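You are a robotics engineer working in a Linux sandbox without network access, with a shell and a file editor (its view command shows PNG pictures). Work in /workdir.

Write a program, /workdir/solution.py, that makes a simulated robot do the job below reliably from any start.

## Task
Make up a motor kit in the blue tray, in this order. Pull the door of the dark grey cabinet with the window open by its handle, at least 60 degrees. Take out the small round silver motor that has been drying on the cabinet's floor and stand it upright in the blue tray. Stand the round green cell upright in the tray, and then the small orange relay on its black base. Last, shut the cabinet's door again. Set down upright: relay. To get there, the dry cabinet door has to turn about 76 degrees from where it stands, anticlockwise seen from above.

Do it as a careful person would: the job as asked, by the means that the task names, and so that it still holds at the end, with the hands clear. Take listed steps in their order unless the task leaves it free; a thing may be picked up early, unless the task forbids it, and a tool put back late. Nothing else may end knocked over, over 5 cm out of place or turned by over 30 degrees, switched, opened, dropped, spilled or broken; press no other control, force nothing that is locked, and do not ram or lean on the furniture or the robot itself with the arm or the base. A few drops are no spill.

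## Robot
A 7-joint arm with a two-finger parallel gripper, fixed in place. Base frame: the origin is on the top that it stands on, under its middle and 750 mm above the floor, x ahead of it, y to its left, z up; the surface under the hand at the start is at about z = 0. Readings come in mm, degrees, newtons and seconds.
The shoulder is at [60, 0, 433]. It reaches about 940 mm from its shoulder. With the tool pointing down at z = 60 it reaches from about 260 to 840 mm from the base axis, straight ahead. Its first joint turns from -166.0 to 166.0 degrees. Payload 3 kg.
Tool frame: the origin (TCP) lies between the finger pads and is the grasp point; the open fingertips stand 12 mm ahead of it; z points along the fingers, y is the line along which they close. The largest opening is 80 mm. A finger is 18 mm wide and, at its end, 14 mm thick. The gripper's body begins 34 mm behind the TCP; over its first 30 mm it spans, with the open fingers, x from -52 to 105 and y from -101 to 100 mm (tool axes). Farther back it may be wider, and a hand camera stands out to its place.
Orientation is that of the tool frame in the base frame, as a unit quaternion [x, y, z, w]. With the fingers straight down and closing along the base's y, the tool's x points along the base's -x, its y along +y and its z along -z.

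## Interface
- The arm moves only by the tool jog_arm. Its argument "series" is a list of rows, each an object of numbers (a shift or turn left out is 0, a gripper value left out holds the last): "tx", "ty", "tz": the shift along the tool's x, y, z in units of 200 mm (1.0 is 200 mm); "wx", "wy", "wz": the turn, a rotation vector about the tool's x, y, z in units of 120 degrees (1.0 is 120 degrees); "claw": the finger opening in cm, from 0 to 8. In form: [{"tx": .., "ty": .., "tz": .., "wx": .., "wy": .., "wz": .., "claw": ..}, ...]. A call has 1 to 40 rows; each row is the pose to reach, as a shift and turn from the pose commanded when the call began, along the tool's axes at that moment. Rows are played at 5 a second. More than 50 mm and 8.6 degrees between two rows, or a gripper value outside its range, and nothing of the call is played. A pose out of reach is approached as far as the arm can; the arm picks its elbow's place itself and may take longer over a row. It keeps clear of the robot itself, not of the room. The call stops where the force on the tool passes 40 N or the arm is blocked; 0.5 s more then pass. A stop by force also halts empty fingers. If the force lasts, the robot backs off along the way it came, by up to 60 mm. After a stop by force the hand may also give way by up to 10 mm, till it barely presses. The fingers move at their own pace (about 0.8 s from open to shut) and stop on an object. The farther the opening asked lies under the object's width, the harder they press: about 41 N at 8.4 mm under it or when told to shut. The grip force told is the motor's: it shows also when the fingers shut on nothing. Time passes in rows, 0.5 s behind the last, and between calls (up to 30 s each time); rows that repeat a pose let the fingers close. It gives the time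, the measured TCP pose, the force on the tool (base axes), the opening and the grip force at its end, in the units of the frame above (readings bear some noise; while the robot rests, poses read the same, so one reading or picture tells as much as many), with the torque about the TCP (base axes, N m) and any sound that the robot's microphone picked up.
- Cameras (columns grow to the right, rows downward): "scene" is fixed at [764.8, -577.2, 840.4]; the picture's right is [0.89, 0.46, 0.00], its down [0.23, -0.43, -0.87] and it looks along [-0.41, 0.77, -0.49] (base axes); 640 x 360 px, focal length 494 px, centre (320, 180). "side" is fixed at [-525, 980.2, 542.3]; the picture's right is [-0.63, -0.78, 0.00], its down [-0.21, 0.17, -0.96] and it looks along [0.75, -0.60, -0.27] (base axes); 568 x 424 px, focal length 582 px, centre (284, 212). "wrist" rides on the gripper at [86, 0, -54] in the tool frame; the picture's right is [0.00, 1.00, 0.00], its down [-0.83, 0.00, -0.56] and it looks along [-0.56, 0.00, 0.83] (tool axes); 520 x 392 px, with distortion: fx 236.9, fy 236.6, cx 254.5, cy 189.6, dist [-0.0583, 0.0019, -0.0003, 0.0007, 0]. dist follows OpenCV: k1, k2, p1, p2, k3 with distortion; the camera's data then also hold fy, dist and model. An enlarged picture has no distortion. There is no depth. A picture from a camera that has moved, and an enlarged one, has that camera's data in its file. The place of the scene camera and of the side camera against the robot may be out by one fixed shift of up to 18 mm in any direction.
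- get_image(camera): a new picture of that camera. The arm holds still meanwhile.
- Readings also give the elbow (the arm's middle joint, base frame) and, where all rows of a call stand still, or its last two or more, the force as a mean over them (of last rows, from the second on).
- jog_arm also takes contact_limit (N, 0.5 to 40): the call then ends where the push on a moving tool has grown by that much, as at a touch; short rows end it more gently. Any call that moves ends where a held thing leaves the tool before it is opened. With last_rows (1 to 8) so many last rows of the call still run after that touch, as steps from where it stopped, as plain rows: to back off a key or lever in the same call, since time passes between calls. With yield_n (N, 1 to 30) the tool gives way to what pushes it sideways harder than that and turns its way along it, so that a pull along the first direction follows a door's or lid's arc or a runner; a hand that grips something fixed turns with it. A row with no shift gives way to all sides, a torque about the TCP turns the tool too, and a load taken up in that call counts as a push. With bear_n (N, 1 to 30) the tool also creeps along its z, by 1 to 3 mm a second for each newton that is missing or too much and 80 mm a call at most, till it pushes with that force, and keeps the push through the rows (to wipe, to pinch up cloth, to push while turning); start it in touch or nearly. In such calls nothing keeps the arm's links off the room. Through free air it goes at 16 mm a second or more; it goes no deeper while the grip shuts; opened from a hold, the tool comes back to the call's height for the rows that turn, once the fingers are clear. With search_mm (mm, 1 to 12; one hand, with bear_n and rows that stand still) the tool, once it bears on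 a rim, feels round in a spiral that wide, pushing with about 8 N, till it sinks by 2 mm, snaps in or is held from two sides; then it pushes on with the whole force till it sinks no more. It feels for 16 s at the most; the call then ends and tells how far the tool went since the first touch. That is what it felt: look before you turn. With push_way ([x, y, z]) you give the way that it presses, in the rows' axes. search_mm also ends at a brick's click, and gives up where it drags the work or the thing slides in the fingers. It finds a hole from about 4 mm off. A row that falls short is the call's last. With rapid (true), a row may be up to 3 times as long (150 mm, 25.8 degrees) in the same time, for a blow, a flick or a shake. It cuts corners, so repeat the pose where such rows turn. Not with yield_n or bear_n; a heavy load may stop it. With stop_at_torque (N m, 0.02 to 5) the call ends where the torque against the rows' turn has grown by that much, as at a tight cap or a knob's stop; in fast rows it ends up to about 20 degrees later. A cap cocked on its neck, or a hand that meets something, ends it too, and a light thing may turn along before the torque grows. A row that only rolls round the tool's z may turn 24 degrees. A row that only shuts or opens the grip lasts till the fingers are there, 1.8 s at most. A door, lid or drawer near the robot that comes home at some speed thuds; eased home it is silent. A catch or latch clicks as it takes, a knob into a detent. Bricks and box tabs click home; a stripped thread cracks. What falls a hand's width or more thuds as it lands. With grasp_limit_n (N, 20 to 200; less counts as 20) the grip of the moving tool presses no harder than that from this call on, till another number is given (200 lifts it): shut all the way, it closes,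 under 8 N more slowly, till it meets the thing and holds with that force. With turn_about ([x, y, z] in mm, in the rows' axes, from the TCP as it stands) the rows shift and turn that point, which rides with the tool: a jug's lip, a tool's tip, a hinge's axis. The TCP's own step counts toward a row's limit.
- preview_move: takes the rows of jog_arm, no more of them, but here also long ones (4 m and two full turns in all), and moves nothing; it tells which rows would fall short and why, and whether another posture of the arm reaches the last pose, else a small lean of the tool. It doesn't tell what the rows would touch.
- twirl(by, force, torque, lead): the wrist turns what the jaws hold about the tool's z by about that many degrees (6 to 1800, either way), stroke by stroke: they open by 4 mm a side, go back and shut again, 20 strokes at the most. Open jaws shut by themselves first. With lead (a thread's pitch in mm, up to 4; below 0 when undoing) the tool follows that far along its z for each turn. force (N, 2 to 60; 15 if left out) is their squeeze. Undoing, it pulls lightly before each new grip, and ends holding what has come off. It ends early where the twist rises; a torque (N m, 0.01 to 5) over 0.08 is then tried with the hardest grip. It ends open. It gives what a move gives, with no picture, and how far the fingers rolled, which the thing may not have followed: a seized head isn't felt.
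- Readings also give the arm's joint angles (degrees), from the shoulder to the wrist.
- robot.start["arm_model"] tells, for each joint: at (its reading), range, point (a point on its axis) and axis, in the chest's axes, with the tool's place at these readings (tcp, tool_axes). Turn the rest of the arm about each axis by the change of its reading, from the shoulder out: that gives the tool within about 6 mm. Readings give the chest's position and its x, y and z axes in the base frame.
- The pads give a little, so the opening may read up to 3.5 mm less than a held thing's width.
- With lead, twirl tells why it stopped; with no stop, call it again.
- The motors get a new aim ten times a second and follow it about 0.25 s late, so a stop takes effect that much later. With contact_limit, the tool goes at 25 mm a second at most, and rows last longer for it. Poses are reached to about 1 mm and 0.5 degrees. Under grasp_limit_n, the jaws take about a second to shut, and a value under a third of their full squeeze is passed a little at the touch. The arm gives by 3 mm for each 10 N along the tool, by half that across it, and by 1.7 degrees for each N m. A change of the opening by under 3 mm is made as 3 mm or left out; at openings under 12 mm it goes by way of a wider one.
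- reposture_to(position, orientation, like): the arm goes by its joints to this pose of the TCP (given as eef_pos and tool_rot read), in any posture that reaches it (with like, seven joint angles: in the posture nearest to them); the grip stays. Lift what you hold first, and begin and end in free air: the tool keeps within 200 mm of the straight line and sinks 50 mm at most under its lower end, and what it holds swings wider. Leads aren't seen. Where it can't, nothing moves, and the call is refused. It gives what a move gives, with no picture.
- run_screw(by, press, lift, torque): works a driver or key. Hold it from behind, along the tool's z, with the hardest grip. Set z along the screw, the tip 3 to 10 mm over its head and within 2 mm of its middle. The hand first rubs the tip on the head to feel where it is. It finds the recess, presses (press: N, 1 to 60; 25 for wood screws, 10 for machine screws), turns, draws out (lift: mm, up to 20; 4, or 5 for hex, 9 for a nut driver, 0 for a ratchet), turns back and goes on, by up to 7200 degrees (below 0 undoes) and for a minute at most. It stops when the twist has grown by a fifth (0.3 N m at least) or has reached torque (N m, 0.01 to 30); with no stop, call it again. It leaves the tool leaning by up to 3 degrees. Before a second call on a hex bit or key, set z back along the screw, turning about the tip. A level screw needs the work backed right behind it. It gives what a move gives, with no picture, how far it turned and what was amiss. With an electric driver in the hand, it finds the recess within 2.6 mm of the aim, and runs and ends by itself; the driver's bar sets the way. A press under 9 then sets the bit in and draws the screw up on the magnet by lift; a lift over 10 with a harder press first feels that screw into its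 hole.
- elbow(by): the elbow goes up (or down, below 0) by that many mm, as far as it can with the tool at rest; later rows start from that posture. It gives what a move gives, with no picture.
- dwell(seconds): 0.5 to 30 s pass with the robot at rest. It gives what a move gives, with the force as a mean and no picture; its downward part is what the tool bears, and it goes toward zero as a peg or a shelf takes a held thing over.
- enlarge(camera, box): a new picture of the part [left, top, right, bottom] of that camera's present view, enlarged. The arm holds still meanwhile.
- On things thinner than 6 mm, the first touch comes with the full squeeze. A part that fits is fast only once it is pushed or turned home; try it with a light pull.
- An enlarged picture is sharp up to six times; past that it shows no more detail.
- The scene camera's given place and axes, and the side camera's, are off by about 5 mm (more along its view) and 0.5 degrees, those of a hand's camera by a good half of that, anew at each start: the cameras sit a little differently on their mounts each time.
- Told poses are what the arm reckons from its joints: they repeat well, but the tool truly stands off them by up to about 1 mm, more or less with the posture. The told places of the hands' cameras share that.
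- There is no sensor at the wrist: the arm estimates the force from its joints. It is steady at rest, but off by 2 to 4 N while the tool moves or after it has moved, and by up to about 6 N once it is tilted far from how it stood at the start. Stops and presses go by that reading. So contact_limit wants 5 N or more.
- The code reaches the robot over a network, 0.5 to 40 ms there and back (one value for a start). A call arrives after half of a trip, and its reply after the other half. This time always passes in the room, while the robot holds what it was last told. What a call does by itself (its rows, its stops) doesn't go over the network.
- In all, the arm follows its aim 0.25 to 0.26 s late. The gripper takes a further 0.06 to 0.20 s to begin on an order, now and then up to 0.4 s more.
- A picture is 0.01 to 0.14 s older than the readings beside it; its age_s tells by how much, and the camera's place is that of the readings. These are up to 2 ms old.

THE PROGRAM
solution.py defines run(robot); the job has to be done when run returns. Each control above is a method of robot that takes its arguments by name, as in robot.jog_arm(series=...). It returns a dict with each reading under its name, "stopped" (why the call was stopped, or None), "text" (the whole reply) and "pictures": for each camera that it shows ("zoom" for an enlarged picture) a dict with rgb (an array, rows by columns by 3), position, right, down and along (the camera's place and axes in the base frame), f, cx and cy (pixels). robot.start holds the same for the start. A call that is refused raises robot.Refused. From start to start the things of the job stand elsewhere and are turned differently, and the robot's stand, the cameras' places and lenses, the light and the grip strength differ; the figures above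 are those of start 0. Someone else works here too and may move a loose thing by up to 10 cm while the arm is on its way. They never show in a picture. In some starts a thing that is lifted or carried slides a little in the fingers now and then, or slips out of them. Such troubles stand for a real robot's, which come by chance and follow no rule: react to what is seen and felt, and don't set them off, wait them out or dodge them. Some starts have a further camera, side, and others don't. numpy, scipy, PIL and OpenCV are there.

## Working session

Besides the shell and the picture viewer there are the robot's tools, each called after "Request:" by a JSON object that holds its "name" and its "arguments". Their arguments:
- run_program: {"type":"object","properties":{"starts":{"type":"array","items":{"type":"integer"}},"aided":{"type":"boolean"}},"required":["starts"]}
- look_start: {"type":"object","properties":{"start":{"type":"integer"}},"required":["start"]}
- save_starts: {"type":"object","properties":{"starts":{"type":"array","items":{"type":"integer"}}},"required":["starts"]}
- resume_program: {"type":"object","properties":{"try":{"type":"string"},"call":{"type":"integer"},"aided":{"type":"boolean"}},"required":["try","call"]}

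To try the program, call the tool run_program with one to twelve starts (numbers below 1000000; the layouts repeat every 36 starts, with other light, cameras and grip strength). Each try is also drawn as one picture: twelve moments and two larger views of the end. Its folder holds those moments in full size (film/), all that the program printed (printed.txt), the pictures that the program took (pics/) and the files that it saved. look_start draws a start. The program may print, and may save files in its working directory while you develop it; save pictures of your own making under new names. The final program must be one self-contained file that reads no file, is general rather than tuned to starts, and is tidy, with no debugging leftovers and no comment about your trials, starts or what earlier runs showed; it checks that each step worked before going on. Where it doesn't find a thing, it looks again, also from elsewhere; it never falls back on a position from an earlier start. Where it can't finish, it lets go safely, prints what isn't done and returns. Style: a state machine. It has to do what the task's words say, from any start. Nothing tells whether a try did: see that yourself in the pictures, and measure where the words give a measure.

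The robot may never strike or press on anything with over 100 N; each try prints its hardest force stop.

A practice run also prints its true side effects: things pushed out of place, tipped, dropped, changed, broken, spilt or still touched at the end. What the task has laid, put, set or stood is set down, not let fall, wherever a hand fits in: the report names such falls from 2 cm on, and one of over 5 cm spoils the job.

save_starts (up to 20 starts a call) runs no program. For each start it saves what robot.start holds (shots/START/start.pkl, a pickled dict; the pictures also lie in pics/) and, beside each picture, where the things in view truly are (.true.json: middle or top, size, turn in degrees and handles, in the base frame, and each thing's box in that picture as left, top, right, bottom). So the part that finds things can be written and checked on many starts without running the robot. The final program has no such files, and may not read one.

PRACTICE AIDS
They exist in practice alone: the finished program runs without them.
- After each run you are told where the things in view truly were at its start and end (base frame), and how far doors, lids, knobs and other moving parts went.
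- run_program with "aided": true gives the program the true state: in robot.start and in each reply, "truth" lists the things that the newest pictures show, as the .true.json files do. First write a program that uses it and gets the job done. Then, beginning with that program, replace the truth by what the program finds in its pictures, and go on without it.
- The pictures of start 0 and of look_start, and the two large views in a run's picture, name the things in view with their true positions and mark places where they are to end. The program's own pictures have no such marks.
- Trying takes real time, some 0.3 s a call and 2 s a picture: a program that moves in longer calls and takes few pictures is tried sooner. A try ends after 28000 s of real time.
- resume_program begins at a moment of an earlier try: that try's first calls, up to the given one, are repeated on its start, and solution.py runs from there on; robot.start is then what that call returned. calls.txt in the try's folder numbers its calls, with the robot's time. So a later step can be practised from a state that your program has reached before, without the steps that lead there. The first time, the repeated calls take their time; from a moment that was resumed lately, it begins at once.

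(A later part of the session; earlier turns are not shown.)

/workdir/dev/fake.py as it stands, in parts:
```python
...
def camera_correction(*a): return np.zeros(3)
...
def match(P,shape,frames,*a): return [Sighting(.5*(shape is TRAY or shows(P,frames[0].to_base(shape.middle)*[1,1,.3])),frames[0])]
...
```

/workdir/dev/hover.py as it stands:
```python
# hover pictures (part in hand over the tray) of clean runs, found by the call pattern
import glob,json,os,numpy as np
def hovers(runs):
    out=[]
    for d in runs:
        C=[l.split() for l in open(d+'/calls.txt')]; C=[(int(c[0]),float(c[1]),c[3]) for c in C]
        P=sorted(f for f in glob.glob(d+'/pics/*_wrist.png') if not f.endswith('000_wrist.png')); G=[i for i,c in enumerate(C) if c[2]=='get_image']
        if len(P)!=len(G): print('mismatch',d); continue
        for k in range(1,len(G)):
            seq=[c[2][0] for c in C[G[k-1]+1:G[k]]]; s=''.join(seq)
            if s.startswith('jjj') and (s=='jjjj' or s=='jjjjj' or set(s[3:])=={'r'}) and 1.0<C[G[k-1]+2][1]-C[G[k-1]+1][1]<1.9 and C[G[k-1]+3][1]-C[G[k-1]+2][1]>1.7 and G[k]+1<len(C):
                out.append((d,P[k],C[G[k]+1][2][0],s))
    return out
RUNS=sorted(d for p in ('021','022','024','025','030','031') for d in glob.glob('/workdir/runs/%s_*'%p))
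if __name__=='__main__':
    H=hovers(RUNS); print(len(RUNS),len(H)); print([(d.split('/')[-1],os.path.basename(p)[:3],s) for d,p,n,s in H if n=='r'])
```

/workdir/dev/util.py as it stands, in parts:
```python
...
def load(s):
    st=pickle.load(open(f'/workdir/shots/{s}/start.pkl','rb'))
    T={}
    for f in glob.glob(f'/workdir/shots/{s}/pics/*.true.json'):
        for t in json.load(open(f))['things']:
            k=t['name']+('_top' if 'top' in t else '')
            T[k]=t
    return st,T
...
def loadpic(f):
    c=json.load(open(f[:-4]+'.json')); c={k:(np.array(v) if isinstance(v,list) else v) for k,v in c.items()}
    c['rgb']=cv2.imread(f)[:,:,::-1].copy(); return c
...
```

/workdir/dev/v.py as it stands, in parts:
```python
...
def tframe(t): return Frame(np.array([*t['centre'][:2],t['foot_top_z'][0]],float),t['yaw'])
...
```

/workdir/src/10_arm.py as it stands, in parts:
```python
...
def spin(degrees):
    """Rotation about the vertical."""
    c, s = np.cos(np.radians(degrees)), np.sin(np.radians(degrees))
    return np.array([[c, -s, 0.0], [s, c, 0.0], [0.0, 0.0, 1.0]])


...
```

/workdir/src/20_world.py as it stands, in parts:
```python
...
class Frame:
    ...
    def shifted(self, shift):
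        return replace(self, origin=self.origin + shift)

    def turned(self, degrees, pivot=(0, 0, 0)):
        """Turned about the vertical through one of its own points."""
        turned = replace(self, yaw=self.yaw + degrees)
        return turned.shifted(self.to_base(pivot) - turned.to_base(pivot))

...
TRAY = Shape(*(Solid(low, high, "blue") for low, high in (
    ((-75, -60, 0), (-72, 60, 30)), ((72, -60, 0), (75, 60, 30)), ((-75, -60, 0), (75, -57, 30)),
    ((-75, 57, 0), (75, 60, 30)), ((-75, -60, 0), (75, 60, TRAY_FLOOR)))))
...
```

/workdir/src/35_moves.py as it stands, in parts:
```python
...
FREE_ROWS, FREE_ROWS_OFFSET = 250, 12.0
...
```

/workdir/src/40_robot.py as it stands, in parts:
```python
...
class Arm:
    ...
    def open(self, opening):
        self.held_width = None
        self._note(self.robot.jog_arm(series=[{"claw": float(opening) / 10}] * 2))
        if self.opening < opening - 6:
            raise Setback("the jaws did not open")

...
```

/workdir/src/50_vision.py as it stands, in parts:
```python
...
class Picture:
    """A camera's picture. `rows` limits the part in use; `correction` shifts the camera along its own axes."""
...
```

View /workdir/dev/a.png

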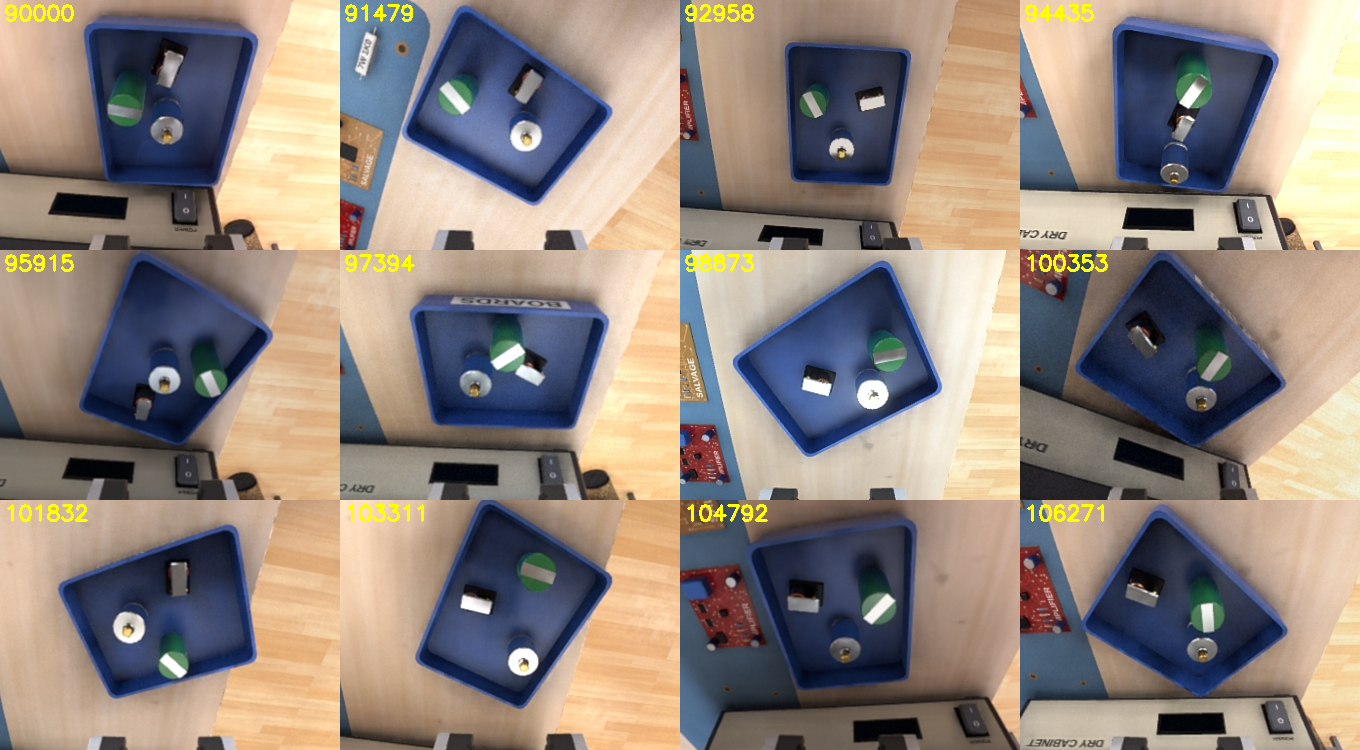

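```bash
cd /workdir && cat src/50_vision.py && cat dev/v.py dev/util.py
```

```text
# --------------------------------------------------------------------------
# Seeing: a shape is drawn as the camera would see it, and matched by edges and colour
# --------------------------------------------------------------------------

EDGE_SHARE = 0.6
GRAIN = 0.012


def ramp(values, start, end):
    return np.clip((values - start) / (end - start), 0, 1)


def colour_map(rgb, colour):
    """How well each pixel fits the colour, from 0 to 1."""
    red, green, blue = np.log(rgb + 6).transpose(2, 0, 1)
    if colour == "green":
        return ramp(np.minimum(green - red, green - blue + 0.05), 0.05, 0.25)
    if colour == "blue":
        return ramp(blue - green, 0.25, 0.42) * ramp(blue - red, 0.3, 0.5)
    if colour == "orange":
        return ramp(red - blue, 0.55, 0.95) * ramp(red - green, 0.0, 0.15)
    if colour == "grey":
        return ramp(np.ptp([red, green, blue], axis=0), 0.4, 0.17)
    if colour == "pale":
        return ramp(rgb.min(axis=2), 45, 85)
    if colour == "dark":
        return ramp(rgb[..., 0], 135, 75) * ramp(np.abs(blue - red), 0.6, 0.4)
    return ramp(rgb.max(axis=2), 85, 45)


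def edge_map(image):
    """Edges of any contrast, as their strength times the cosine and sine of twice their direction."""
    shape = (*image.shape[:2], -1)
    image = cv2.GaussianBlur(image, (0, 0), 0.9)
    gx, gy = (cv2.Sobel(image, cv2.CV_32F, *order, scale=1 / 8).reshape(shape) for order in ((1, 0), (0, 1)))
    xx, yy, xy = ((a * b).mean(axis=2) for a, b in ((gx, gx), (gy, gy), (gx, gy)))
    scale = 0.5 * (xx + yy) + 1.2 * cv2.GaussianBlur(xx + yy, (0, 0), 2.0) + GRAIN ** 2
    return np.dstack([(xx - yy) / scale, 2 * xy / scale])


def cast(shape, frame, eye, rays):
    """Where rays first meet a shape, in ray lengths, and on which face: 3 times the solid's number plus an axis."""
    start = frame.to_local(eye).astype(np.float32)
    rays = np.ascontiguousarray((rays @ frame.axes.astype(np.float32)).transpose(2, 0, 1))
    depth, face = np.full(rays.shape[1:], np.inf, np.float32), np.full(rays.shape[1:], -1)
    with np.errstate(divide="ignore", invalid="ignore"):
        for n, solid in enumerate(shape.solids):
            low, high = np.float32(solid.low) - start, np.float32(solid.high) - start
            a, b = low[:, None, None] / rays, high[:, None, None] / rays
            enter, leave = np.minimum(a, b), np.maximum(a, b)
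            if solid.is_round:
                (x, y, _), radius = (low + high) / 2, (high[0] - low[0]) / 2
                flat, towards = rays[0] ** 2 + rays[1] ** 2, rays[0] * x + rays[1] * y
                root = np.sqrt(towards ** 2 - flat * (x * x + y * y - radius ** 2))
                enter[:2], leave[:2] = (towards - root) / flat, (towards + root) / flat
            first = enter.max(axis=0)
            hit = (first > 0) & (first < np.minimum(leave.min(axis=0), depth))
            depth[hit], face[hit] = first[hit], 3 * n + enter[:, hit].argmax(axis=0)
    return depth, face


class Picture:
    """A camera's picture. `rows` limits the part in use; `correction` shifts the camera along its own axes."""

    def __init__(self, data, rows=None, correction=(0, 0, 0)):
        self.rgb = np.asarray(data["rgb"], np.float32)[:rows]
        self.axes = np.array([data["right"], data["down"], data["along"]], float).T
        self.eye = np.array(data["position"], float) + self.axes @ correction
        self.focal = np.array([data["f"], data.get("fy") or data["f"]])
        self.centre = np.array([data["cx"], data["cy"]]) - 0.5
        self.k1, self.k2 = (0, 0) if data.get("dist") is None else data["dist"][:2]

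    def pixels(self, points):
        """Where points show, and whether they are within the picture."""
        local = (points - self.eye) @ self.axes
        flat = np.clip(local[..., :2] / np.maximum(local[..., 2:], 1e-3), -1.5, 1.5)
        square = (flat ** 2).sum(axis=-1, keepdims=True)
        pixels = self.centre + self.focal * flat * (1 + self.k1 * square + self.k2 * square ** 2)
        inside = (pixels >= 0) & (pixels <= np.array(self.rgb.shape[1::-1]) - 1)
        return pixels.astype(np.float32), inside.all(axis=-1) & (local[..., 2] > 0)

    def colours(self, points):
        """The colours where rows of points show."""
        return cv2.remap(self.rgb, self.pixels(points)[0], None, cv2.INTER_LINEAR, borderMode=cv2.BORDER_REPLICATE)


class Patch:
    """A picture round a point, redrawn as if looked at squarely, with `scale` mm to a pixel."""

    def __init__(self, picture, centre, half, scale, colours, hiders):
        self.eye, self.half, self.scale, self.colours = picture.eye, half, scale, colours
        self.distance = np.linalg.norm(centre - self.eye)
        along = (centre - self.eye) / self.distance
        right = np.cross(picture.axes[:, 1], along)
        right /= np.linalg.norm(right)
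        self.axes = np.column_stack([right, np.cross(along, right), along])
        x, y = np.meshgrid(*[np.arange(-half, half + 1) * scale] * 2)
        self.rays = np.float32(np.dstack([x, y, np.full_like(x, self.distance, float)]) @ self.axes.T)
        pixels, self.shown = picture.pixels(self.eye + self.rays)
        shrink = scale * picture.focal[0] / self.distance
        rgb = cv2.GaussianBlur(picture.rgb, (0, 0), 0.4 * shrink) if shrink > 1.3 else picture.rgb
        self.rgb = cv2.remap(rgb, pixels, None, cv2.INTER_CUBIC, borderMode=cv2.BORDER_REPLICATE).clip(0, 255)
        for shape, frame in hiders:
            self.shown &= cast(shape, frame, self.eye, self.rays)[0] > 1 - 30 / self.distance
        tints = [colour_map(self.rgb, colour) - 0.5 for colour in colours]
        self.features = np.float32(np.dstack([edge_map(np.log(self.rgb + 15)), *tints]) * self.shown[..., None])

    def template(self, shape, frame, half):
        """Weights for the features, whose sum is near 1 where the shape is and near 0 elsewhere."""
        inner = slice(self.half - half, self.half + half + 1)
        face = cast(shape, frame, self.eye, self.rays[inner, inner])[1]
        edges = edge_map(np.float32(face))
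        tints = []
        for colour in self.colours:
            own = np.array([solid.colour == colour for solid in shape.solids] + [False])[face // 3]
            beside = ~own & (cv2.dilate(np.uint8(own), cv2.getStructuringElement(cv2.MORPH_ELLIPSE, (11, 11))) > 0)
            tints.append((own - beside * own.sum() / (beside.sum() + 1)) / (np.sqrt(own.sum()) + 1))
        weight = (1 - EDGE_SHARE) / (sum(tint.clip(0).sum() for tint in tints) + 1e-6)
        return np.float32(np.dstack([EDGE_SHARE * edges / ((edges ** 2).sum() + 1e-6), *(weight * t for t in tints)]))

    def scores(self, shape, frame, half, points):
        """How well the shape fits when it is moved from the patch's centre to each of the points."""
        response = cv2.matchTemplate(self.features, self.template(shape, frame, half), cv2.TM_CCORR)
        local = (points - self.eye) @ self.axes
        pixels = local[:, :2] / local[:, 2:] * self.distance / self.scale + self.half - half
        return cv2.remap(response, np.float32(pixels[None]), None, cv2.INTER_CUBIC, borderMode=cv2.BORDER_REPLICATE)[0]


@dataclass
class Sighting:
    score: float
    frame: Frame


def best(sightings):
    return max(sightings, key=lambda sighting: sighting.score, default=Sighting(0.0, None))


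def match(pictures, shape, frames, reach, scale, hiders=(), plane=np.eye(3)[:2]):
    """The best fit of each of the frames when it may shift by up to `reach` along the plane."""
    centre, radius = np.mean([frame.to_base(shape.middle) for frame in frames], axis=0), np.linalg.norm(shape.size) / 2
    steps = np.arange(-reach, reach + 1e-6, scale / 2 if reach < 12 * scale else scale)
    shifts = np.array(list(product(steps, steps))) @ plane
    colours = sorted({solid.colour for solid in shape.solids} - {None})
    scores = np.zeros((len(frames), len(shifts)))
    for picture in pictures:
        half = int(radius / scale / np.sqrt(max(1 - (radius / np.linalg.norm(centre - picture.eye)) ** 2, 0.4))) + 4
        patch = Patch(picture, centre, half + 3 + int(1.4 * reach / scale), scale, colours, hiders)
        if patch.shown.any():
            scores += [patch.scores(shape, frame, half, centre + shifts) for frame in frames]
    return [Sighting(row.max() / len(pictures), frame.shifted(shifts[row.argmax()]))
            for frame, row in zip(frames, scores)]


def refine(pictures, shape, frame, steps, hiders=()):
    """Homes in on a shape; each step gives the reach, the scale and the turns to try."""
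    for reach, scale, turns in steps:
        frames = [frame.turned(turn, shape.middle) for turn in turns]
        sighting = best(match(pictures, shape, frames, reach, scale, hiders))
        frame = sighting.frame
    return sighting


def leading(sightings, shape, count):
    """The best sightings that differ from each other, best first."""
    kept, outlines = [], []
    for sighting in sorted(sightings, key=lambda sighting: -sighting.score):
        corners = sighting.frame.to_base(shape.corners)
        if len(kept) < count and all(np.abs(corners - other).max() > shape.size.max() / 2 for other in outlines):
            kept.append(sighting)
            outlines.append(corners)
    return kept


def tiles(room, pictures, around, radius, step):
    """Spots on the bench and the cabinet's floor that show in the pictures, within the radius."""
    xs, ys = 10 + step * (np.arange(-int(1000 / step), int(280 / step)) + 0.5), np.arange(-200, 400, step)
    spots = [room.floor_under(room.cabinet.to_base((x, y, 0))) for x, y in product(xs, ys)]
    return [spot for spot in spots if np.linalg.norm((spot - around)[:2]) < radius + 0.7 * step
            and (room.door_angle > 30 or not room.in_cabinet(spot)) and any(p.pixels(spot)[1] for p in pictures)]


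def camera_correction(picture, opening):
    """How far the wrist camera sits from its told place, along its axes, as the fingers in its picture show."""
    pad, back = opening / 2 + np.array([0, 9.4]), opening / 2 + np.array([9.4, 13.2])
    fingers = Shape(*(Solid((-8.8, min(side * y), -4.5), (8.8, max(side * y), 13), colour)
                      for side in (-1, 1) for y, colour in ((pad, "dark"), (back, None))))
    axes = picture.axes @ spin(-90) @ hand(0, CAMERA_PITCH).T @ hand(0, 0)
    tcp = picture.eye - axes @ CAMERA_PLACE
    along = (tcp - picture.eye) / np.linalg.norm(CAMERA_PLACE)
    frames = [Frame(tcp + depth * along, 0, axes) for depth in np.arange(-12, 12.1, 0.75)]
    seen = best(match([picture], fingers, frames, 9, 0.5, plane=np.array([axes[:, 1], np.cross(along, axes[:, 1])])))
    return (tcp - seen.frame.origin) @ picture.axes if seen.score > 0.25 else np.zeros(3)


def locate_cabinet(pictures):
    """Searches all round the robot for a cabinet whose door is turned its way."""
    found = []
    for x, y in product(range(-1120, 1121, 160), repeat=2):
        if 500 < np.hypot(x, y) < 1150:
            frames = [CABINET.resting(np.array([x, y, 0]), heading((x, y)) + turn) for turn in range(-60, 61, 12)]
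            found += match(pictures, CABINET, frames, 96, 12)
    steps = ((60, 10, range(-12, 13, 6)), (20, 6, range(-4, 5, 2)))
    return best(refine(pictures, CABINET, seen.frame, steps) for seen in leading(found, CABINET, 6))


def measure_cabinet(picture, guess):
    steps = ((44, 4, range(-12, 13, 3)), (8, 2, range(-2, 3)), (3, 1.2, np.arange(-0.6, 0.7, 0.3)))
    return refine([picture], CABINET_PANEL, guess, steps)


def measure_jig(picture, guess):
    return refine([picture], JIG, guess, ((20, 2, (0,)), (3, 1, (0,))))


def measure_door(picture, room, angles):
    """The angle, out of those given, at which the door fits the picture best, and by how much it beats the rest."""
    scores = [match([picture], DOOR, [room.cabinet.turned(angle)], 1.5, 1.5)[0].score for angle in angles]
    return angles[np.argmax(scores)], max(scores) - np.median(scores)


def find_tray(pictures, room, around, radius):
    hiders = [(CABINET_WALLS, room.cabinet), (DOOR, room.door), (STAND_PLATE, BASE)]
    found = []
    for spot in tiles(room, pictures, around, radius, 80):
        if not room.in_cabinet(spot):
            frames = [Frame(spot * [1, 1, 0], yaw) for yaw in range(0, 180, 15)]
            found += match(pictures, TRAY, frames, 52, 4, hiders)
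    steps = ((24, 3, (-10, -5, 0, 5, 10)), (6, 1.5, (-3, -1.5, 0, 1.5, 3)), (2, 1, (-0.7, 0, 0.7)))
    return best(refine(pictures, TRAY, seen.frame, steps, hiders) for seen in leading(found, TRAY, 3))


def fit_part(pictures, room, part, frame, reach=10):
    """Homes in on a part that is about where the frame says."""
    turns = (0,) if part.is_round and frame.upright else np.arange(-2, 3)
    frame = part.resting(room.floor_under(frame.to_base(part.middle)), frame.yaw, frame.rest)
    steps = ((reach, 1, 8 * np.array(turns)), (3, 0.7, 2.5 * np.array(turns)))
    return refine(pictures, part, frame, steps, room.things(without=part) + [(STAND_PLATE, BASE)])


def sheen(picture, frames):
    """What to add to the scores of lying motors. The can mirrors what is round it, so that it has
    few edges in the blue tray; only its crest is always grey."""
    axes = np.array([frame.to_base(np.linspace(6, 34, 8)[:, None] * UP) for frame in frames])
    along = np.array([frame.axes[:, 2] for frame in frames])[:, None]
    across = 20 * np.cross(along, UP)
    grey = np.sort(colour_map(picture.colours(axes + 13 * (UP - along[..., 2:] * along)), "grey"))[:, 1]
    blue = colour_map(picture.colours(np.hstack([axes - across, axes + across])), "blue").mean(axis=1)
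    return 0.2 * grey * blue - 0.25 * (1 - grey)


def core_gaps(room, part, frames):
    """For each frame, the distance from the part's axis to the nearest other thing."""
    cores = [frame.to_base(np.linspace(9, part.size[2] - 9, 5)[:, None] * UP) for frame in frames]
    return distance_to(room.solids(without=part), cores).min(axis=1)


def weighed(pictures, room, part, sightings):
    """The sightings that do not put the part into some other thing, a lying motor's with its sheen counted in."""
    if not sightings:
        return []
    frames = [seen.frame for seen in sightings]
    extras = np.mean([sheen(picture, frames) for picture in pictures], axis=0) * (part is MOTOR)
    return [Sighting(seen.score + extra * (not seen.frame.upright), seen.frame)
            for seen, extra, gap in zip(sightings, extras, core_gaps(room, part, frames)) if gap > 5]


def leaning_fits(pictures, room, part, frame):
    """Fits of a round part that rests with one end on some other thing, about where it seems to lie."""
    if frame.upright or not part.is_round or core_gaps(room, part, [frame])[0] > 30:
        return []
    frames = [part.resting(frame.to_base(part.middle), frame.yaw, tipped(tilt)) for tilt in (45, 58, 72, 108, 122, 135)]
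    fits = [fit_part(pictures, room, part, frame, reach=16) for frame in frames]
    gaps = core_gaps(room, part, [seen.frame for seen in fits])
    return [Sighting(seen.score - 0.03, seen.frame) for seen, gap in zip(fits, gaps) if gap < 18]


def find_part(pictures, room, part, around, radius, may_lie):
    """The fits of a part within the radius and clear of other things, best first: upright or, if it may, lying."""
    poses = [(yaw, np.eye(3)) for yaw in range(0, 360, 360 if part.is_round else 24)]
    if may_lie:
        poses += product(range(0, 360, 24), part.lying_rests)
    hiders = room.things(without=part) + [(STAND_PLATE, BASE)]
    found = []
    for spot in tiles(room, pictures, around, radius, 56):
        for upright in (True, False)[:1 + may_lie]:
            frames = [part.resting(spot, yaw, rest) for yaw, rest in poses if (rest[2, 2] > 0.9) == upright]
            found += match(pictures, part, frames, 36, 1.5, hiders)
    rough = leading(weighed(pictures, room, part, found), part, 8)
    found = [fit_part(pictures, room, part, seen.frame) for seen in rough]
    for seen in leading(found, part, 3):
        found += leaning_fits(pictures, room, part, seen.frame)
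    return leading(weighed(pictures, room, part, found), part, 8)


def cell_by_its_tab(picture, room, frame):
    """The cell's frame with its top at the end that has the metal tab; None if neither end shows.
    The tab crosses the middle of its end, which in any light is then far less green than beside it."""
    disc = np.array([[(x, y, CELL.size[2]) for x, y in product(range(-10, 11), repeat=2) if np.hypot(x, y) <= 10]])
    inner = np.hypot(disc[..., 0], disc[..., 1]) <= 7
    for end in (frame, CELL.end_for_end(frame)):
        face = end.to_base(disc)
        middle = face.mean(axis=(0, 1))
        if (unit(picture.eye - middle) @ end.axes[:, 2] > 0.35 and picture.pixels(face)[1].all()
                and distance_to(room.solids(without=CELL), np.linspace(middle, picture.eye, 200)).min() > 5):
            red, green, _ = np.log(picture.colours(face) + 6).transpose(2, 0, 1)
            is_plain = np.percentile((green - red)[inner], 25) > max(0.1, 0.62 * np.percentile(green - red, 85))
            return CELL.end_for_end(end) if is_plain else end
    return None


import sys,time; sys.path.insert(0,'/workdir/dev')
from data import *
exec(''.join(open(f'/workdir/src/{n}.py').read() for n in '00_head 10_arm 20_world 30_plan 35_moves 40_robot 50_vision 60_job'.split()))
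cv2.setNumThreads(1)
NAMES={'motor':'damp motor','cell':'cell with a tab','relay':'open relay'}
def tframe(t): return Frame(np.array([*t['centre'][:2],t['foot_top_z'][0]],float),t['yaw'])
def overlay(pic,shape,frame,radius=None,px=200):
    radius=radius or np.linalg.norm(shape.size)*0.7; P=Patch(pic,frame.to_base(shape.middle),px//2,2*radius/px,[],[])
    f=cast(shape,frame,P.eye,P.rays)[1]; e=(f!=np.roll(f,1,0))|(f!=np.roll(f,1,1)); im=P.rgb[:,:,::-1].astype(np.uint8).copy(); im[e]=(255,0,255); return im

def truecab(D,x):
    o,R=hframe([y for y in D if y['run']==x['run'] and 'damp motor' in y['truth'] and 'dry cabinet door' in y['truth']][0]['truth']); return Frame(o,heading(R[:,0]))
_c={}
def corr(D,x):
    if x['run'] not in _c:
        s=[y for y in D if y['run']==x['run'] and y['tag'].startswith('survey')][0]; _c[x['run']]=camera_correction(Picture(s['pic']),s['last']['opening'])
    return _c[x['run']]
def trueroom(D,x):
    T=x['truth']; r=Room(truecab(D,x),T['dry cabinet door']['now'])
    if 'blue board tray' in T: r.tray=tframe(T['blue board tray'])
    for p in KIT:
        if NAMES[p.name] in T and T[NAMES[p.name]]['tilt']<5: r.parts[p]=tframe(T[NAMES[p.name]])
    return r
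import pickle, json, glob, numpy as np, cv2
def load(s):
    st=pickle.load(open(f'/workdir/shots/{s}/start.pkl','rb'))
    T={}
    for f in glob.glob(f'/workdir/shots/{s}/pics/*.true.json'):
        for t in json.load(open(f))['things']:
            k=t['name']+('_top' if 'top' in t else '')
            T[k]=t
    return st,T
np.set_printoptions(suppress=True,linewidth=200,precision=1)
def loadpic(f):
    c=json.load(open(f[:-4]+'.json')); c={k:(np.array(v) if isinstance(v,list) else v) for k,v in c.items()}
    c['rgb']=cv2.imread(f)[:,:,::-1].copy(); return c
def proj(c,P):
    d=np.asarray(P,float)-c['position']; z=d@c['along']; x=d@c['right']/z; y=d@c['down']/z
    if c.get('dist') is not None:
        k1,k2,p1,p2,k3=c['dist']; r2=x*x+y*y; g=1+k1*r2+k2*r2*r2
        x,y=x*g+2*p1*x*y+p2*(r2+2*x*x),y*g+p1*(r2+2*y*y)+2*p2*x*y
    return np.stack([c['cx']+c['f']*x,c['cy']+c.get('fy',c['f'])*y],-1),z
def ray(c,px):
    px=np.asarray(px,float); x=(px[...,0]-c['cx'])/c['f']; y=(px[...,1]-c['cy'])/c.get('fy',c['f'])
    if c.get('dist') is not None:
        k1,k2,p1,p2,k3=c['dist']; x0,y0=x,y
        for _ in range(10):
            r2=x*x+y*y; g=1+k1*r2+k2*r2*r2
            x,y=(x0-2*p1*x*y-p2*(r2+2*x*x))/g,(y0-p1*(r2+2*y*y)-2*p2*x*y)/g
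    return x[...,None]*c['right']+y[...,None]*c['down']+c['along']
def onz(c,px,z):
    d=ray(c,px); return c['position']+d*((z-c['position'][2])/d[...,2])[...,None]
def hframe(T):
    m=T['damp motor']; a=np.radians(m['yaw']+180); R=np.array([[np.cos(a),-np.sin(a),0],[np.sin(a),np.cos(a),0],[0,0,1]])
    o=np.array(T['dry cabinet door']['pivot'])*[1,1,0]
    return o,R
def drawline(im,c,a,b,col=(0,255,0),sc=1):
    P=np.linspace(a,b,20); px,z=proj(c,P); d=P-c['position']
    ok=(z>5)&(np.linalg.norm(d,axis=1)<2.4*z)
    px=(px*sc-0.5)*16
    for i in range(19):
        if ok[i] and ok[i+1]: cv2.line(im,tuple(px[i].astype(int).tolist()),tuple(px[i+1].astype(int).tolist()),col,1,cv2.LINE_AA,4)
def drawbox(im,c,lo,hi,o=np.zeros(3),R=np.eye(3),col=(0,255,0),sc=1):
    import itertools
    C=list(itertools.product(*zip(lo,hi)))
    for a in C:
        for b in C:
            if a<b and sum(x!=y for x,y in zip(a,b))==1: drawline(im,c,o+R@np.array(a),o+R@np.array(b),col,sc)
def big(c,sc): return cv2.resize(c['rgb'][:,:,::-1],None,fx=sc,fy=sc,interpolation=cv2.INTER_CUBIC)
```

```bash
cd /workdir && cat > dev/hov2.py <<'EOF'
import sys; sys.path.insert(0,'/workdir/dev')
from v import *
from util import load, loadpic
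from hover import *
import pickle
H=hovers(RUNS); out=[]
rng=np.random.default_rng(0)
for d,p,n,s in H:
    st=int(d.split('_')[-1]); 
    try: _,T=load(st%36)
    except Exception as e: print('no',st,e); continue
    if 'blue board tray' not in T: print('no tray',st); continue
    fr=tframe(T['blue board tray']); data=loadpic(p)
    first=sorted(f for f in glob.glob(d+'/pics/*_wrist.png') if not f.endswith('000_wrist.png'))[0]
    c=camera_correction(Picture(loadpic(first)),80.)
    row=dict(run=d.split('/')[-1],pic=p,n=n)
    for nm,rows in (('free',FREE_ROWS),('full',None)):
        pic=Picture(data,rows,c)
        row[nm]=match([pic],TRAY,[fr],4,1.5)[0].score
        w=match([pic],TRAY,[fr],60,2)[0]
        row[nm+'_w']=(w.score,np.linalg.norm(w.frame.origin-fr.origin))
        neg=[]
        for r in (12,20,35,60):
            for k in range(2):
                a=rng.uniform(0,360); f2=fr.shifted(spin(a)@[r,0,0]).turned(rng.uniform(-10,10))
                neg.append(match([pic],TRAY,[f2],4,1.5)[0].score)
        row[nm+'_neg']=neg
    out.append(row)
pickle.dump(out,open('/workdir/dev/hov2.pkl','wb'))
for r in sorted(out,key=lambda r:r['free'])[:30]:
    print(r['run'],r['pic'][-13:-10],r['n'],'free %.2f full %.2f'%(r['free'],r['full']),'wide free %.2f %.0f full %.2f %.0f'%(*r['free_w'],*r['full_w']))
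for nm in ('free','full'):
    N=np.array([r[nm+'_neg'] for r in out]).reshape(len(out),4,2).transpose(1,0,2).reshape(4,-1)
    print(nm,'neg pct 50/90/99', np.round(np.percentile(N,[50,90,99],axis=1).T,2).tolist(), 'pos', np.round(np.percentile([r[nm] for r in out],[1,5,10,50]),2).tolist())
EOF
time python dev/hov2.py; grep -n "FREE_ROWS" src/*.py
```

```text
src/35_moves.py:8:FREE_ROWS, FREE_ROWS_OFFSET = 250, 12.0
src/35_moves.py:105:        axes = hand(yaw, pitch + FREE_ROWS_OFFSET - CAMERA_PITCH)
src/60_job.py:119:        pictures = [Picture(data, FREE_ROWS if camera == "wrist" else None)
src/60_job.py:371:        return Picture(data, FREE_ROWS, self.correction)Traceback (most recent call last):
  File "/workdir/dev/hov2.py", line 9, in <module>
    st=int(d.split('_')[-1]);
ValueError: invalid literal for int() with base 10: 'start100'

real	0m0.715s
user	0m0.744s
sys	0m0.082s
```

```bash
cd /workdir && sed -i "s/st=int(d.split('_')\[-1\]); /st=int(d.split('start')[-1])/" dev/hov2.py && time python dev/hov2.py; cat src/35_moves.py
```

```text
no tray 100
no tray 100
no tray 100
no tray 105
no tray 105
no tray 105
no tray 73
no tray 73
no tray 73
no tray 77
no tray 77
no tray 77
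no tray 80
no tray 80
no tray 80
no tray 80
no tray 86
no tray 86
no tray 86
no tray 91
no tray 91
no tray 91
no tray 94
no tray 94
no tray 94
no tray 95
no tray 95
no tray 10806
no tray 10806
no tray 10806
no tray 14407
no tray 14407
no tray 14407
no tray 18009
no tray 18009
no tray 18009
no tray 21610
no tray 21610
no tray 21610
no tray 25212
no tray 25212
no tray 25212
no tray 28813
no tray 28813
no tray 28813
no tray 32415
no tray 32415
no tray 32415
no tray 36016
no tray 36016
no tray 36016
no tray 3602
no tray 3602
no tray 3602
no tray 39617
no tray 39617
no tray 39617
no tray 43218
no tray 43218
no tray 43218
no tray 7204
no tray 7204
no tray 7204
no tray 1820
no tray 1820
no tray 1820
no tray 2217
no tray 2217
no tray 2217
no tray 3013
no tray 3013
no tray 3013
no tray 3410
no tray 3410
no tray 3410
no tray 4205
no tray 4205
no tray 4205
no tray 4602
no tray 4602
no tray 4602
no tray 4999
no tray 4999
no tray 5396
no tray 5396
no tray 5396
no tray 5794
no tray 5794
no tray 5794
no tray 6191
no tray 6191
no tray 6191
no tray 10108
no tray 10108
no tray 10108
no tray 10831
no tray 10831
no tray 10831
no tray 11183
no tray 11183
no tray 11183
no tray 4999
no tray 4999
no tray 4999
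no tray 7231
no tray 7231
no tray 7231
no tray 7943
no tray 7943
no tray 7943
no tray 8295
no tray 8295
no tray 8295
no tray 8656
no tray 8656
no tray 8656
no tray 9017
no tray 9017
no tray 9017
no tray 9394
no tray 9394
no tray 9394
no tray 9394
no tray 9729
no tray 9729
no tray 9729
no tray 54023
no tray 54023
no tray 54023
no tray 55347
no tray 55347
no tray 55347
no tray 56695
no tray 56695
no tray 56695
no tray 57998
no tray 57998
no tray 57998
no tray 59333
no tray 59333
no tray 59333
no tray 60669
no tray 60669
no tray 60669
no tray 62004
no tray 62004
no tray 62004
no tray 63342
no tray 63342
no tray 63342
no tray 64676
no tray 64676
no tray 64676
no tray 66014
no tray 66014
no tray 66014
no tray 67349
no tray 67349
no tray 67349
no tray 68685
no tray 68685
no tray 68685
no tray 100353
no tray 100353
no tray 100353
no tray 104792
no tray 104792
no tray 104792
no tray 106271
no tray 106271
no tray 106271
no tray 92958
no tray 92958
no tray 92958
no tray 94435
no tray 94435
no tray 94435
no tray 97394
no tray 97394
no tray 97394
no tray 98873
no tray 98873
no tray 98873
no tray 98873
031_start103311 106 j free 0.09 full 0.10 wide free 0.29 58 full 0.29 58
031_start103311 072 r free 0.09 full 0.11 wide free 0.25 40 full 0.39 39
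031_start103311 128 j free 0.16 full 0.18 wide free 0.23 58 full 0.27 25
021_start83 110 r free 0.29 full 0.34 wide free 0.29 2 full 0.35 2
021_start75 080 j free 0.32 full 0.32 wide free 0.32 2 full 0.32 2
031_start91479 080 j free 0.34 full 0.34 wide free 0.33 3 full 0.33 3
031_start95915 128 j free 0.38 full 0.41 wide free 0.38 0 full 0.40 0
031_start95915 100 j free 0.39 full 0.57 wide free 0.41 2 full 0.58 2
025_start7584 104 j free 0.41 full 0.62 wide free 0.42 0 full 0.61 0
031_start101832 095 j free 0.43 full 0.58 wide free 0.43 2 full 0.57 2
031_start101832 121 j free 0.46 full 0.66 wide free 0.45 2 full 0.66 3
024_start2616 137 j free 0.48 full 0.61 wide free 0.47 4 full 0.59 0
021_start72 107 j free 0.50 full 0.58 wide free 0.48 2 full 0.55 2
031_start101832 133 j free 0.50 full 0.58 wide free 0.47 2 full 0.55 0
024_start3807 064 j free 0.51 full 0.51 wide free 0.51 3 full 0.51 3
024_start3807 145 j free 0.51 full 0.60 wide free 0.51 4 full 0.60 4
021_start72 063 j free 0.53 full 0.53 wide free 0.52 2 full 0.52 2
031_start101832 054 j free 0.53 full 0.53 wide free 0.52 2 full 0.52 2
031_start90000 104 j free 0.53 full 0.60 wide free 0.52 2 full 0.58 2
021_start83 084 j free 0.53 full 0.58 wide free 0.51 2 full 0.57 2
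021_start75 104 j free 0.55 full 0.64 wide free 0.53 2 full 0.62 2
031_start95915 055 j free 0.56 full 0.56 wide free 0.55 2 full 0.55 3
031_start90000 058 j free 0.56 full 0.56 wide free 0.54 2 full 0.54 2
025_start7584 128 j free 0.57 full 0.62 wide free 0.56 2 full 0.61 2
031_start91479 102 j free 0.57 full 0.66 wide free 0.54 2 full 0.63 2
021_start83 056 j free 0.60 full 0.60 wide free 0.59 3 full 0.60 3
021_start72 085 j free 0.62 full 0.66 wide free 0.61 2 full 0.65 2
025_start7584 058 j free 0.62 full 0.62 wide free 0.61 3 full 0.62 3
024_start2616 111 j free 0.62 full 0.66 wide free 0.62 4 full 0.66 4
031_start90000 080 j free 0.63 full 0.67 wide free 0.61 2 full 0.66 2
free neg pct 50/90/99 [[0.29, 0.37, 0.43], [0.22, 0.3, 0.39], [0.11, 0.2, 0.26], [0.05, 0.12, 0.22]] pos [0.09, 0.14, 0.3, 0.53]
full neg pct 50/90/99 [[0.31, 0.39, 0.46], [0.25, 0.36, 0.38], [0.15, 0.23, 0.31], [0.08, 0.2, 0.3]] pos [0.1, 0.15, 0.32, 0.59]
# --------------------------------------------------------------------------
# The moves of the job, each as Options with their Settings
# --------------------------------------------------------------------------

CAMERA_PLACE = np.array([86.0, 0.0, -54.0])
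CAMERA_PITCH = 34.0
# The rows of the wrist picture that the fingers leave free, and how far their middle lies off the camera's axis.
FREE_ROWS, FREE_ROWS_OFFSET = 250, 12.0
HANDLE_OPENING = 32.0
# How much wider than a part the jaws are opened, with the slack and the cost of that. As a last resort
# the hand may come closer to things, by as much as its spheres stand out from it.
TIGHT_SLACK = 3.0
PICK_PLAYS = ((24, 0, 0), (16, 0, 8), (9, 0, 25), (24, TIGHT_SLACK, 40), (16, TIGHT_SLACK, 45), (9, TIGHT_SLACK, 50))
RELEASE_PLAY = 14.0
LOWEST_TCP = 17.0
# The fingertips stay this high on a part that stands, so as to shut over the relay's base.
OVER_FOOT = 6.5
HOVER = 46.0
EDGE_MARGIN = 45.0
LEANS = (0, -10, 10, -20, 20, -30, 30, -40, 38, -50, 45, -60, -67, -75)
LYING_TILTS = (0, -12, 12, -23, 20, 25, 30, -35, -45, -52, -58)
LYING_TURNS = (0, 10, -10, 19, -19, 30, -30)
SLOTS = [np.array([x, y, TRAY_FLOOR]) for x in (-46, -23, 0, 23, 46) for y in (-30, 0, 30)]
# Spots on the bare strip of bench in front of the cabinet, in its frame.
BENCH_SPOTS = [np.array([x, y, 0.0]) for x in range(-440, -90, 70) for y in (160, 225, 290)]


@dataclass
class Hold:
    """How a part sits in the hand: its width between the jaws, the tool's pose in its frame,
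    and how far it seems to have slid down since."""
    part: Part
    width: float
    place: np.ndarray
    axes: np.ndarray
    cost: float
    slid: float = 0.0

    @property
    def lean(self):
        """How far the fingers point away from straight down when the part is upright."""
        return np.degrees(np.arccos(-self.axes[2, 2]))

    @property
    def can_stand(self):
        return abs(self.axes[2, 1]) < 0.1 and self.lean < 76

    @property
    def longest_slide(self):
        return self.part.size[2] - self.place[2] + fingertip_depth(self.lean)

    def pose_at(self, frame):
        return frame.to_base(self.place), frame.axes @ self.axes

    def spheres(self, sag=0.0):
        centres = np.linspace(12 - sag - self.slid, self.part.size[2] - 10, 4)[:, None] * UP
        return np.column_stack([(centres - self.place) @ self.axes, np.full(4, self.part.size[0] / 2 + 1)])


def fingertip_depth(lean):
    """How far the lowest corner of the fingers lies under the TCP."""
    return FINGERTIP * np.cos(np.radians(lean)) + FINGER_WIDTH / 2 * np.sin(np.radians(abs(lean)))


def upright_holds(part):
    """The ways to hold a part that stands, the best first. A round part is held at a slant to the
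    fingers, so that it comes off their pads freely."""
    slant = 20 * part.is_round
    holds = [Hold(part, width, max(height, OVER_FOOT + fingertip_depth(lean)) * UP, hand(90 * (side == 0), lean),
                  abs(abs(lean) - slant) / 6 + 25 * (abs(lean) < slant)
                  + 0.8 * (height - part.grips[0][2]) + 8 * (side == 0))
             for side, width, height in part.grips for lean in LEANS]
    return sorted(holds, key=lambda hold: hold.cost)


def lying_holds(room, part):
    """The ways to hold a part that lies, with room for the hand, the best first. Some only serve to shift it:
    near its foot, or from end to end."""
    frame, length = room.parts[part], part.size[2]
    floor = room.floor_under(room.middle_of(part))[2]
    grips = [*part.grips, (2, length, length / 2)]
    grips += [(1, part.grips[0][1], height) for height in (9, 17) if part.is_round]
    boxes, holds = room.boxes(without=part) + room.floors(), []
    for (side, width, height), yaw, tilt in product(grips, range(0, 360, 90), LYING_TILTS):
        axes = frame.axes.T @ hand(frame.yaw + yaw, tilt)
        if abs(axes[side, 1]) < 0.95:
            continue
        found, (x, y, z) = [], frame.to_base(height * UP)
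        for rise, aside in product((1.5, 5, 7.5), (0, 5, -5) if side == 2 else (0,)):
            place = [x, y, max(floor + LOWEST_TCP, z) + rise] + aside * spin(frame.yaw)[:, 1]
            cost = abs(tilt) / 12 + rise + abs(aside) + abs(height - 0.6 * length) / 4 + 8 * (side != 1)
            found.append(Hold(part, width, frame.to_local(place), axes, cost))
        grasps = [Option([hold.pose_at(frame.turned(turn, hold.place))], hold.cost + abs(turn) / 2, hold)
                  for hold in found for turn in LYING_TURNS]
        holds += [grasp.choice for grasp in shortlist(grasps, [Setting(boxes, width + 9, slack=TIGHT_SLACK)])[:1]]
    return sorted(holds, key=lambda hold: hold.cost)


def views(room, target, yaws, pitches, distances, setting):
    """Poses that show the target in the wrist picture; earlier values are preferred."""
    hiders = STAND + [box for shape, frame in room.things() if shape not in KIT for box in shape.boxes(frame)]
    options = []
    for (i, yaw), (j, pitch), (k, distance) in product(enumerate(yaws), enumerate(pitches), enumerate(distances)):
        eye = target - distance * hand(yaw, pitch)[:, 2]
        axes = hand(yaw, pitch + FREE_ROWS_OFFSET - CAMERA_PITCH)
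        hidden = distance_to(hiders, np.linspace(eye, target, 60)[:-12]).min() < 5
        options.append(Option([(eye - axes @ CAMERA_PLACE, axes)], 0.5 * i + 2 * j + 2 * k + 30 * hidden))
    return options, [setting]


def retreats(pose, setting):
    """A hand's width away from where the tool is: back, up, or in between."""
    place, axes = pose
    back, level = -axes[:, 2], -axes[:, 2] * [1, 1, 0]
    ways = [length * unit(way) for length in (60, 30) for way in (back, back + UP, UP, level + 0.2 * UP)]
    return [Option([(place + way / 2, axes), (place + way, axes)], n) for n, way in enumerate(ways)], [setting] * 2


def handle_pose(door, tilt, rise, lead):
    return door.to_base(HANDLE + rise * UP), hand(door.yaw + lead, tilt)


def swings(room, goal):
    """Onto the door's handle, round the hinge to the goal angle, and off again."""
    angles = np.linspace(room.door_angle, goal, 21)
    options = []
    for (tilt, rise), lead in product(((35, 40), (45, 20), (45, 0), (52, -20), (55, 10)), (0, 8, 15, 20, 25)):
        arc = [handle_pose(room.cabinet.turned(angle), tilt, rise, lead) for angle in angles]
        onto, off = ([(place - back * axes[:, 2], axes) for back in (22, 45)] for place, axes in (arc[0], arc[-1]))
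        options.append(Option(onto[::-1] + arc + off, choice=(tilt, rise, lead)))
    steps = np.r_[angles[0], angles[0], angles, goal, goal]
    return options, [Setting(replace(room, door_angle=angle).boxes() + BENCH_TOP, HANDLE_OPENING) for angle in steps]


def picks(room, hold, shunned):
    """Onto a part, up a little and away with it; a part that is taken askew turns into line between the jaws.
    Yields Options and Settings for one opening after another, each pick with the first that suits it."""
    part, frame = hold.part, room.parts[hold.part]
    options = []
    for turn, rise in product(range(-180, 180, 10), [19]) if frame.upright else product(LYING_TURNS, (19, 0)):
        askew = 0 if part.is_round and frame.upright else abs(wrap(turn, 180))
        place, axes = hold.pose_at(frame.turned(turn, hold.place))
        lifted = place + (8 if rise else 3) * UP
        before, away = place - 70 * axes[:, 2], lifted + rise * UP - (20 if rise else 45) * axes[:, 2]
        if room.in_cabinet(place):
            away = lifted - (room.cabinet.to_local(place)[0] + 30) * room.cabinet.axes[:, 0]
            if axes[2, 0] > 0.57:
                before = place - 55 * unit(axes[:, 2] * [1, 1, 0.3])
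        if askew <= 30 and not any(alike((place, axes), pose) for pose in shunned):
            least_play = 8 + askew * (0.25 if frame.upright else 0.42)
            cost = hold.cost + askew / (4 if frame.upright else 2) + 10 * (not rise)
            options.append(Option(slide([before, place, lifted, away], axes), cost, least_play))
    boxes = room.boxes(without=part) + room.floors()
    for play, slack, cost in PICK_PLAYS:
        if options:
            opened, shut = (Setting(boxes, opening, slack=slack) for opening in (hold.width + play, hold.width))
            settings = [opened] * 4 + [shut] * 6
            suits = (room_costs(options, settings) < np.inf) & [option.choice <= play for option in options]
            if suits.any():
                suited = compress(options, suits)
                yield [Option(option.poses, option.cost + cost, (hold, play)) for option in suited], settings
            options = list(compress(options, ~suits))


def strokes(room, part):
    """With shut jaws onto the top of a part that lies hemmed in, and on towards its free side, to roll it there."""
    frame = room.parts[part]
    top = np.r_[frame.to_base(0.42 * part.size[2] * UP)[:2], frame.to_base(part.corners)[:, 2].max()]
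    boxes = room.boxes(without=part)
    options = []
    for side, turn in product((90, -90), (0, 180)):
        way = spin(frame.yaw + side)[:, 0]
        touch = top + FINGERTIP * UP + way
        places = [touch + 45 * UP, touch, touch + 11 * way + UP, touch + 24 * way + 9 * UP, touch + 24 * way + 45 * UP]
        free = distance_to(boxes, [room.middle_of(part) + 30 * way])[0]
        options.append(Option(slide(places, hand(frame.yaw + side + turn)), 130 - 3 * free))
    return options, [Setting(boxes, 0.0)] * 13


def placings(room, hold, berths):
    """Down into one of the berths, each a frame for the part with its cost, and back with the jaws opened."""
    options = []
    for frame, cost in berths:
        place, axes = hold.pose_at(frame)
        down = slide([place + (HOVER + hold.slid) * UP, place], axes)
        back = slide([place, place + (30 + hold.slid) * UP - 40 * axes[:, 2]], axes)
        options.append(Option(down + back, cost, frame))
    boxes = room.boxes(without=hold.part)
    loaded = Setting(boxes, hold.width, hold.spheres())
    empty = Setting(boxes + room.floors(), hold.width + RELEASE_PLAY)
    return options, [loaded] * 4 + [empty] * 4


def standing(room, spots, costs):
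    return [(Frame(spot, room.tray.yaw + yaw), cost) for spot, cost in zip(spots, costs) for yaw in range(0, 360, 15)]


def tray_berths(room, part):
    """Berths in the tray, weighed by how little room they leave for the relay's low grip."""
    spots = room.tray.to_base(SLOTS)
    costs = np.zeros(len(spots))
    if part is not RELAY and not room.stands_in_tray(RELAY):
        low = upright_holds(RELAY)[0]
        poses = [low.pose_at(frame) for frame, _ in standing(room, spots, costs)]
        place, axes = (np.array(column) for column in zip(*poses))
        setting = Setting(room.boxes(without=part), low.width + RELEASE_PLAY, low.spheres())
        gaps = hand_gaps(place, axes, setting)
        for n, spot in enumerate(spots):
            taken = hand_gaps(place, axes, replace(setting, boxes=part.boxes(Frame(spot))))
            costs[n] = -4 * np.log(1e-4 + np.exp(-hand_costs(np.minimum(gaps, taken)) / 3).sum())
    return standing(room, spots, costs - costs.min())


def bench_spots(room, part):
    """Spots on the bench and their costs: the further from other things the better."""
    spots = [spot for spot in room.cabinet.to_base(BENCH_SPOTS) if not room.in_tray(spot)]
    return spots, (130 - distance_to(room.boxes(without=part), spots + 25 * UP)) / 10


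def bench_berths(room, part):
    """Berths on the bench. A squat part may also be set on the edge of its foot, from where it settles upright."""
    berths = standing(room, *bench_spots(room, part))
    rests = [] if part.is_round else [tipped(20) @ spin(roll) for roll in range(0, 360, 90)]
    return berths + [(part.resting(frame.origin, frame.yaw, rest), cost + 5)
                     for frame, cost in berths for rest in rests]


def lying_berths(room, part, rank):
    """Berths for a part that stays lying, from which the arm can then take it so as to stand it up."""
    berths, rest = [], max(part.lying_rests, key=lambda rest: rest[2] @ room.parts[part].rest[2])
    for yaw in range(0, 360, 30):
        options = []
        for spot, cost in zip(*bench_spots(room, part)):
            frame = part.resting(spot, room.cabinet.yaw + yaw, rest)
            place = np.r_[frame.to_base(part.grips[-1][2] * UP)[:2], LOWEST_TCP + 1.5]
            for axes in (hand(frame.yaw + 180, 25), hand(frame.yaw, -52)):
                options.append(Option(slide([place - 70 * axes[:, 2], place], axes), cost, frame))
        ranked = rank(options, [Setting(room.boxes(without=part) + BENCH_TOP, part.size[0] + PICK_PLAYS[0][0])] * 4)
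        berths += {id(option.choice): (option.choice, option.cost) for option in reversed(ranked)}.values()
    return berths


def cleared(places, turns, setting):
    """The places, each raised as far as the load needs to pass amply over what stands there."""
    lifts = np.arange(0, 41, 10)
    centres = places[:, None] + setting.load[:, :3] @ turns.swapaxes(1, 2)
    gaps = distance_to(setting.boxes, centres + lifts[:, None, None, None] * UP) - setting.load[:, 3]
    return places + maximum_filter1d(lifts[(gaps.min(axis=2) > AMPLE_GAP[3] - 3).argmax(axis=0)], 3)[:, None] * UP


def carries(room, hold, start, berths):
    """From the start pose to the likeliest of the berths: low, and well within the bench's edge."""
    options, settings = placings(room, hold, berths)
    for option in options:
        option.cost += turn_between(start, option.poses[0]) / 30
    aloft = Setting(room.boxes(without=hold.part) + BENCH_FLATS, hold.width, hold.spheres(sag=10))
    ways, shares = [], np.linspace(0, 1, 21)[:, None]
    for placing in shortlist(options, settings)[:60]:
        hover = placing.poses[0]
        first = np.r_[start[0][:2], hover[0][2]]
        bulge = (4 * shares * (1 - shares)) ** 0.8 * spin(heading(hover[0] - first))[:, 1]
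        turns = np.array([axes for _, axes in [start, *between(start, hover, len(shares) - 1)]])
        for aside in (0, 60, -60, 140, -140, 220, -220, 300, -300):
            places = first + shares * (hover[0] - first) + aside * bulge
            margins, strides = room.to_edge(places), np.linalg.norm(np.diff(places, axis=0), axis=1)
            if margins.min() > min(EDGE_MARGIN, margins[0], margins[-1]) - 3:
                exposure = strides @ (0.02 + 0.3 * np.clip(1 - margins[1:] / (3 * EDGE_MARGIN), 0, None) ** 2)
                for route in (cleared(places, turns, aloft), places + 30 * UP, places + 70 * UP):
                    cost = placing.cost + exposure + (route - places)[:, 2].mean() / 4
                    ways.append(Option([*zip(route, turns), *placing.poses], cost, placing.choice))
    return ways, [aloft] * len(shares) + settings


real	0m36.865s
user	0m35.939s
sys	0m1.001s
```

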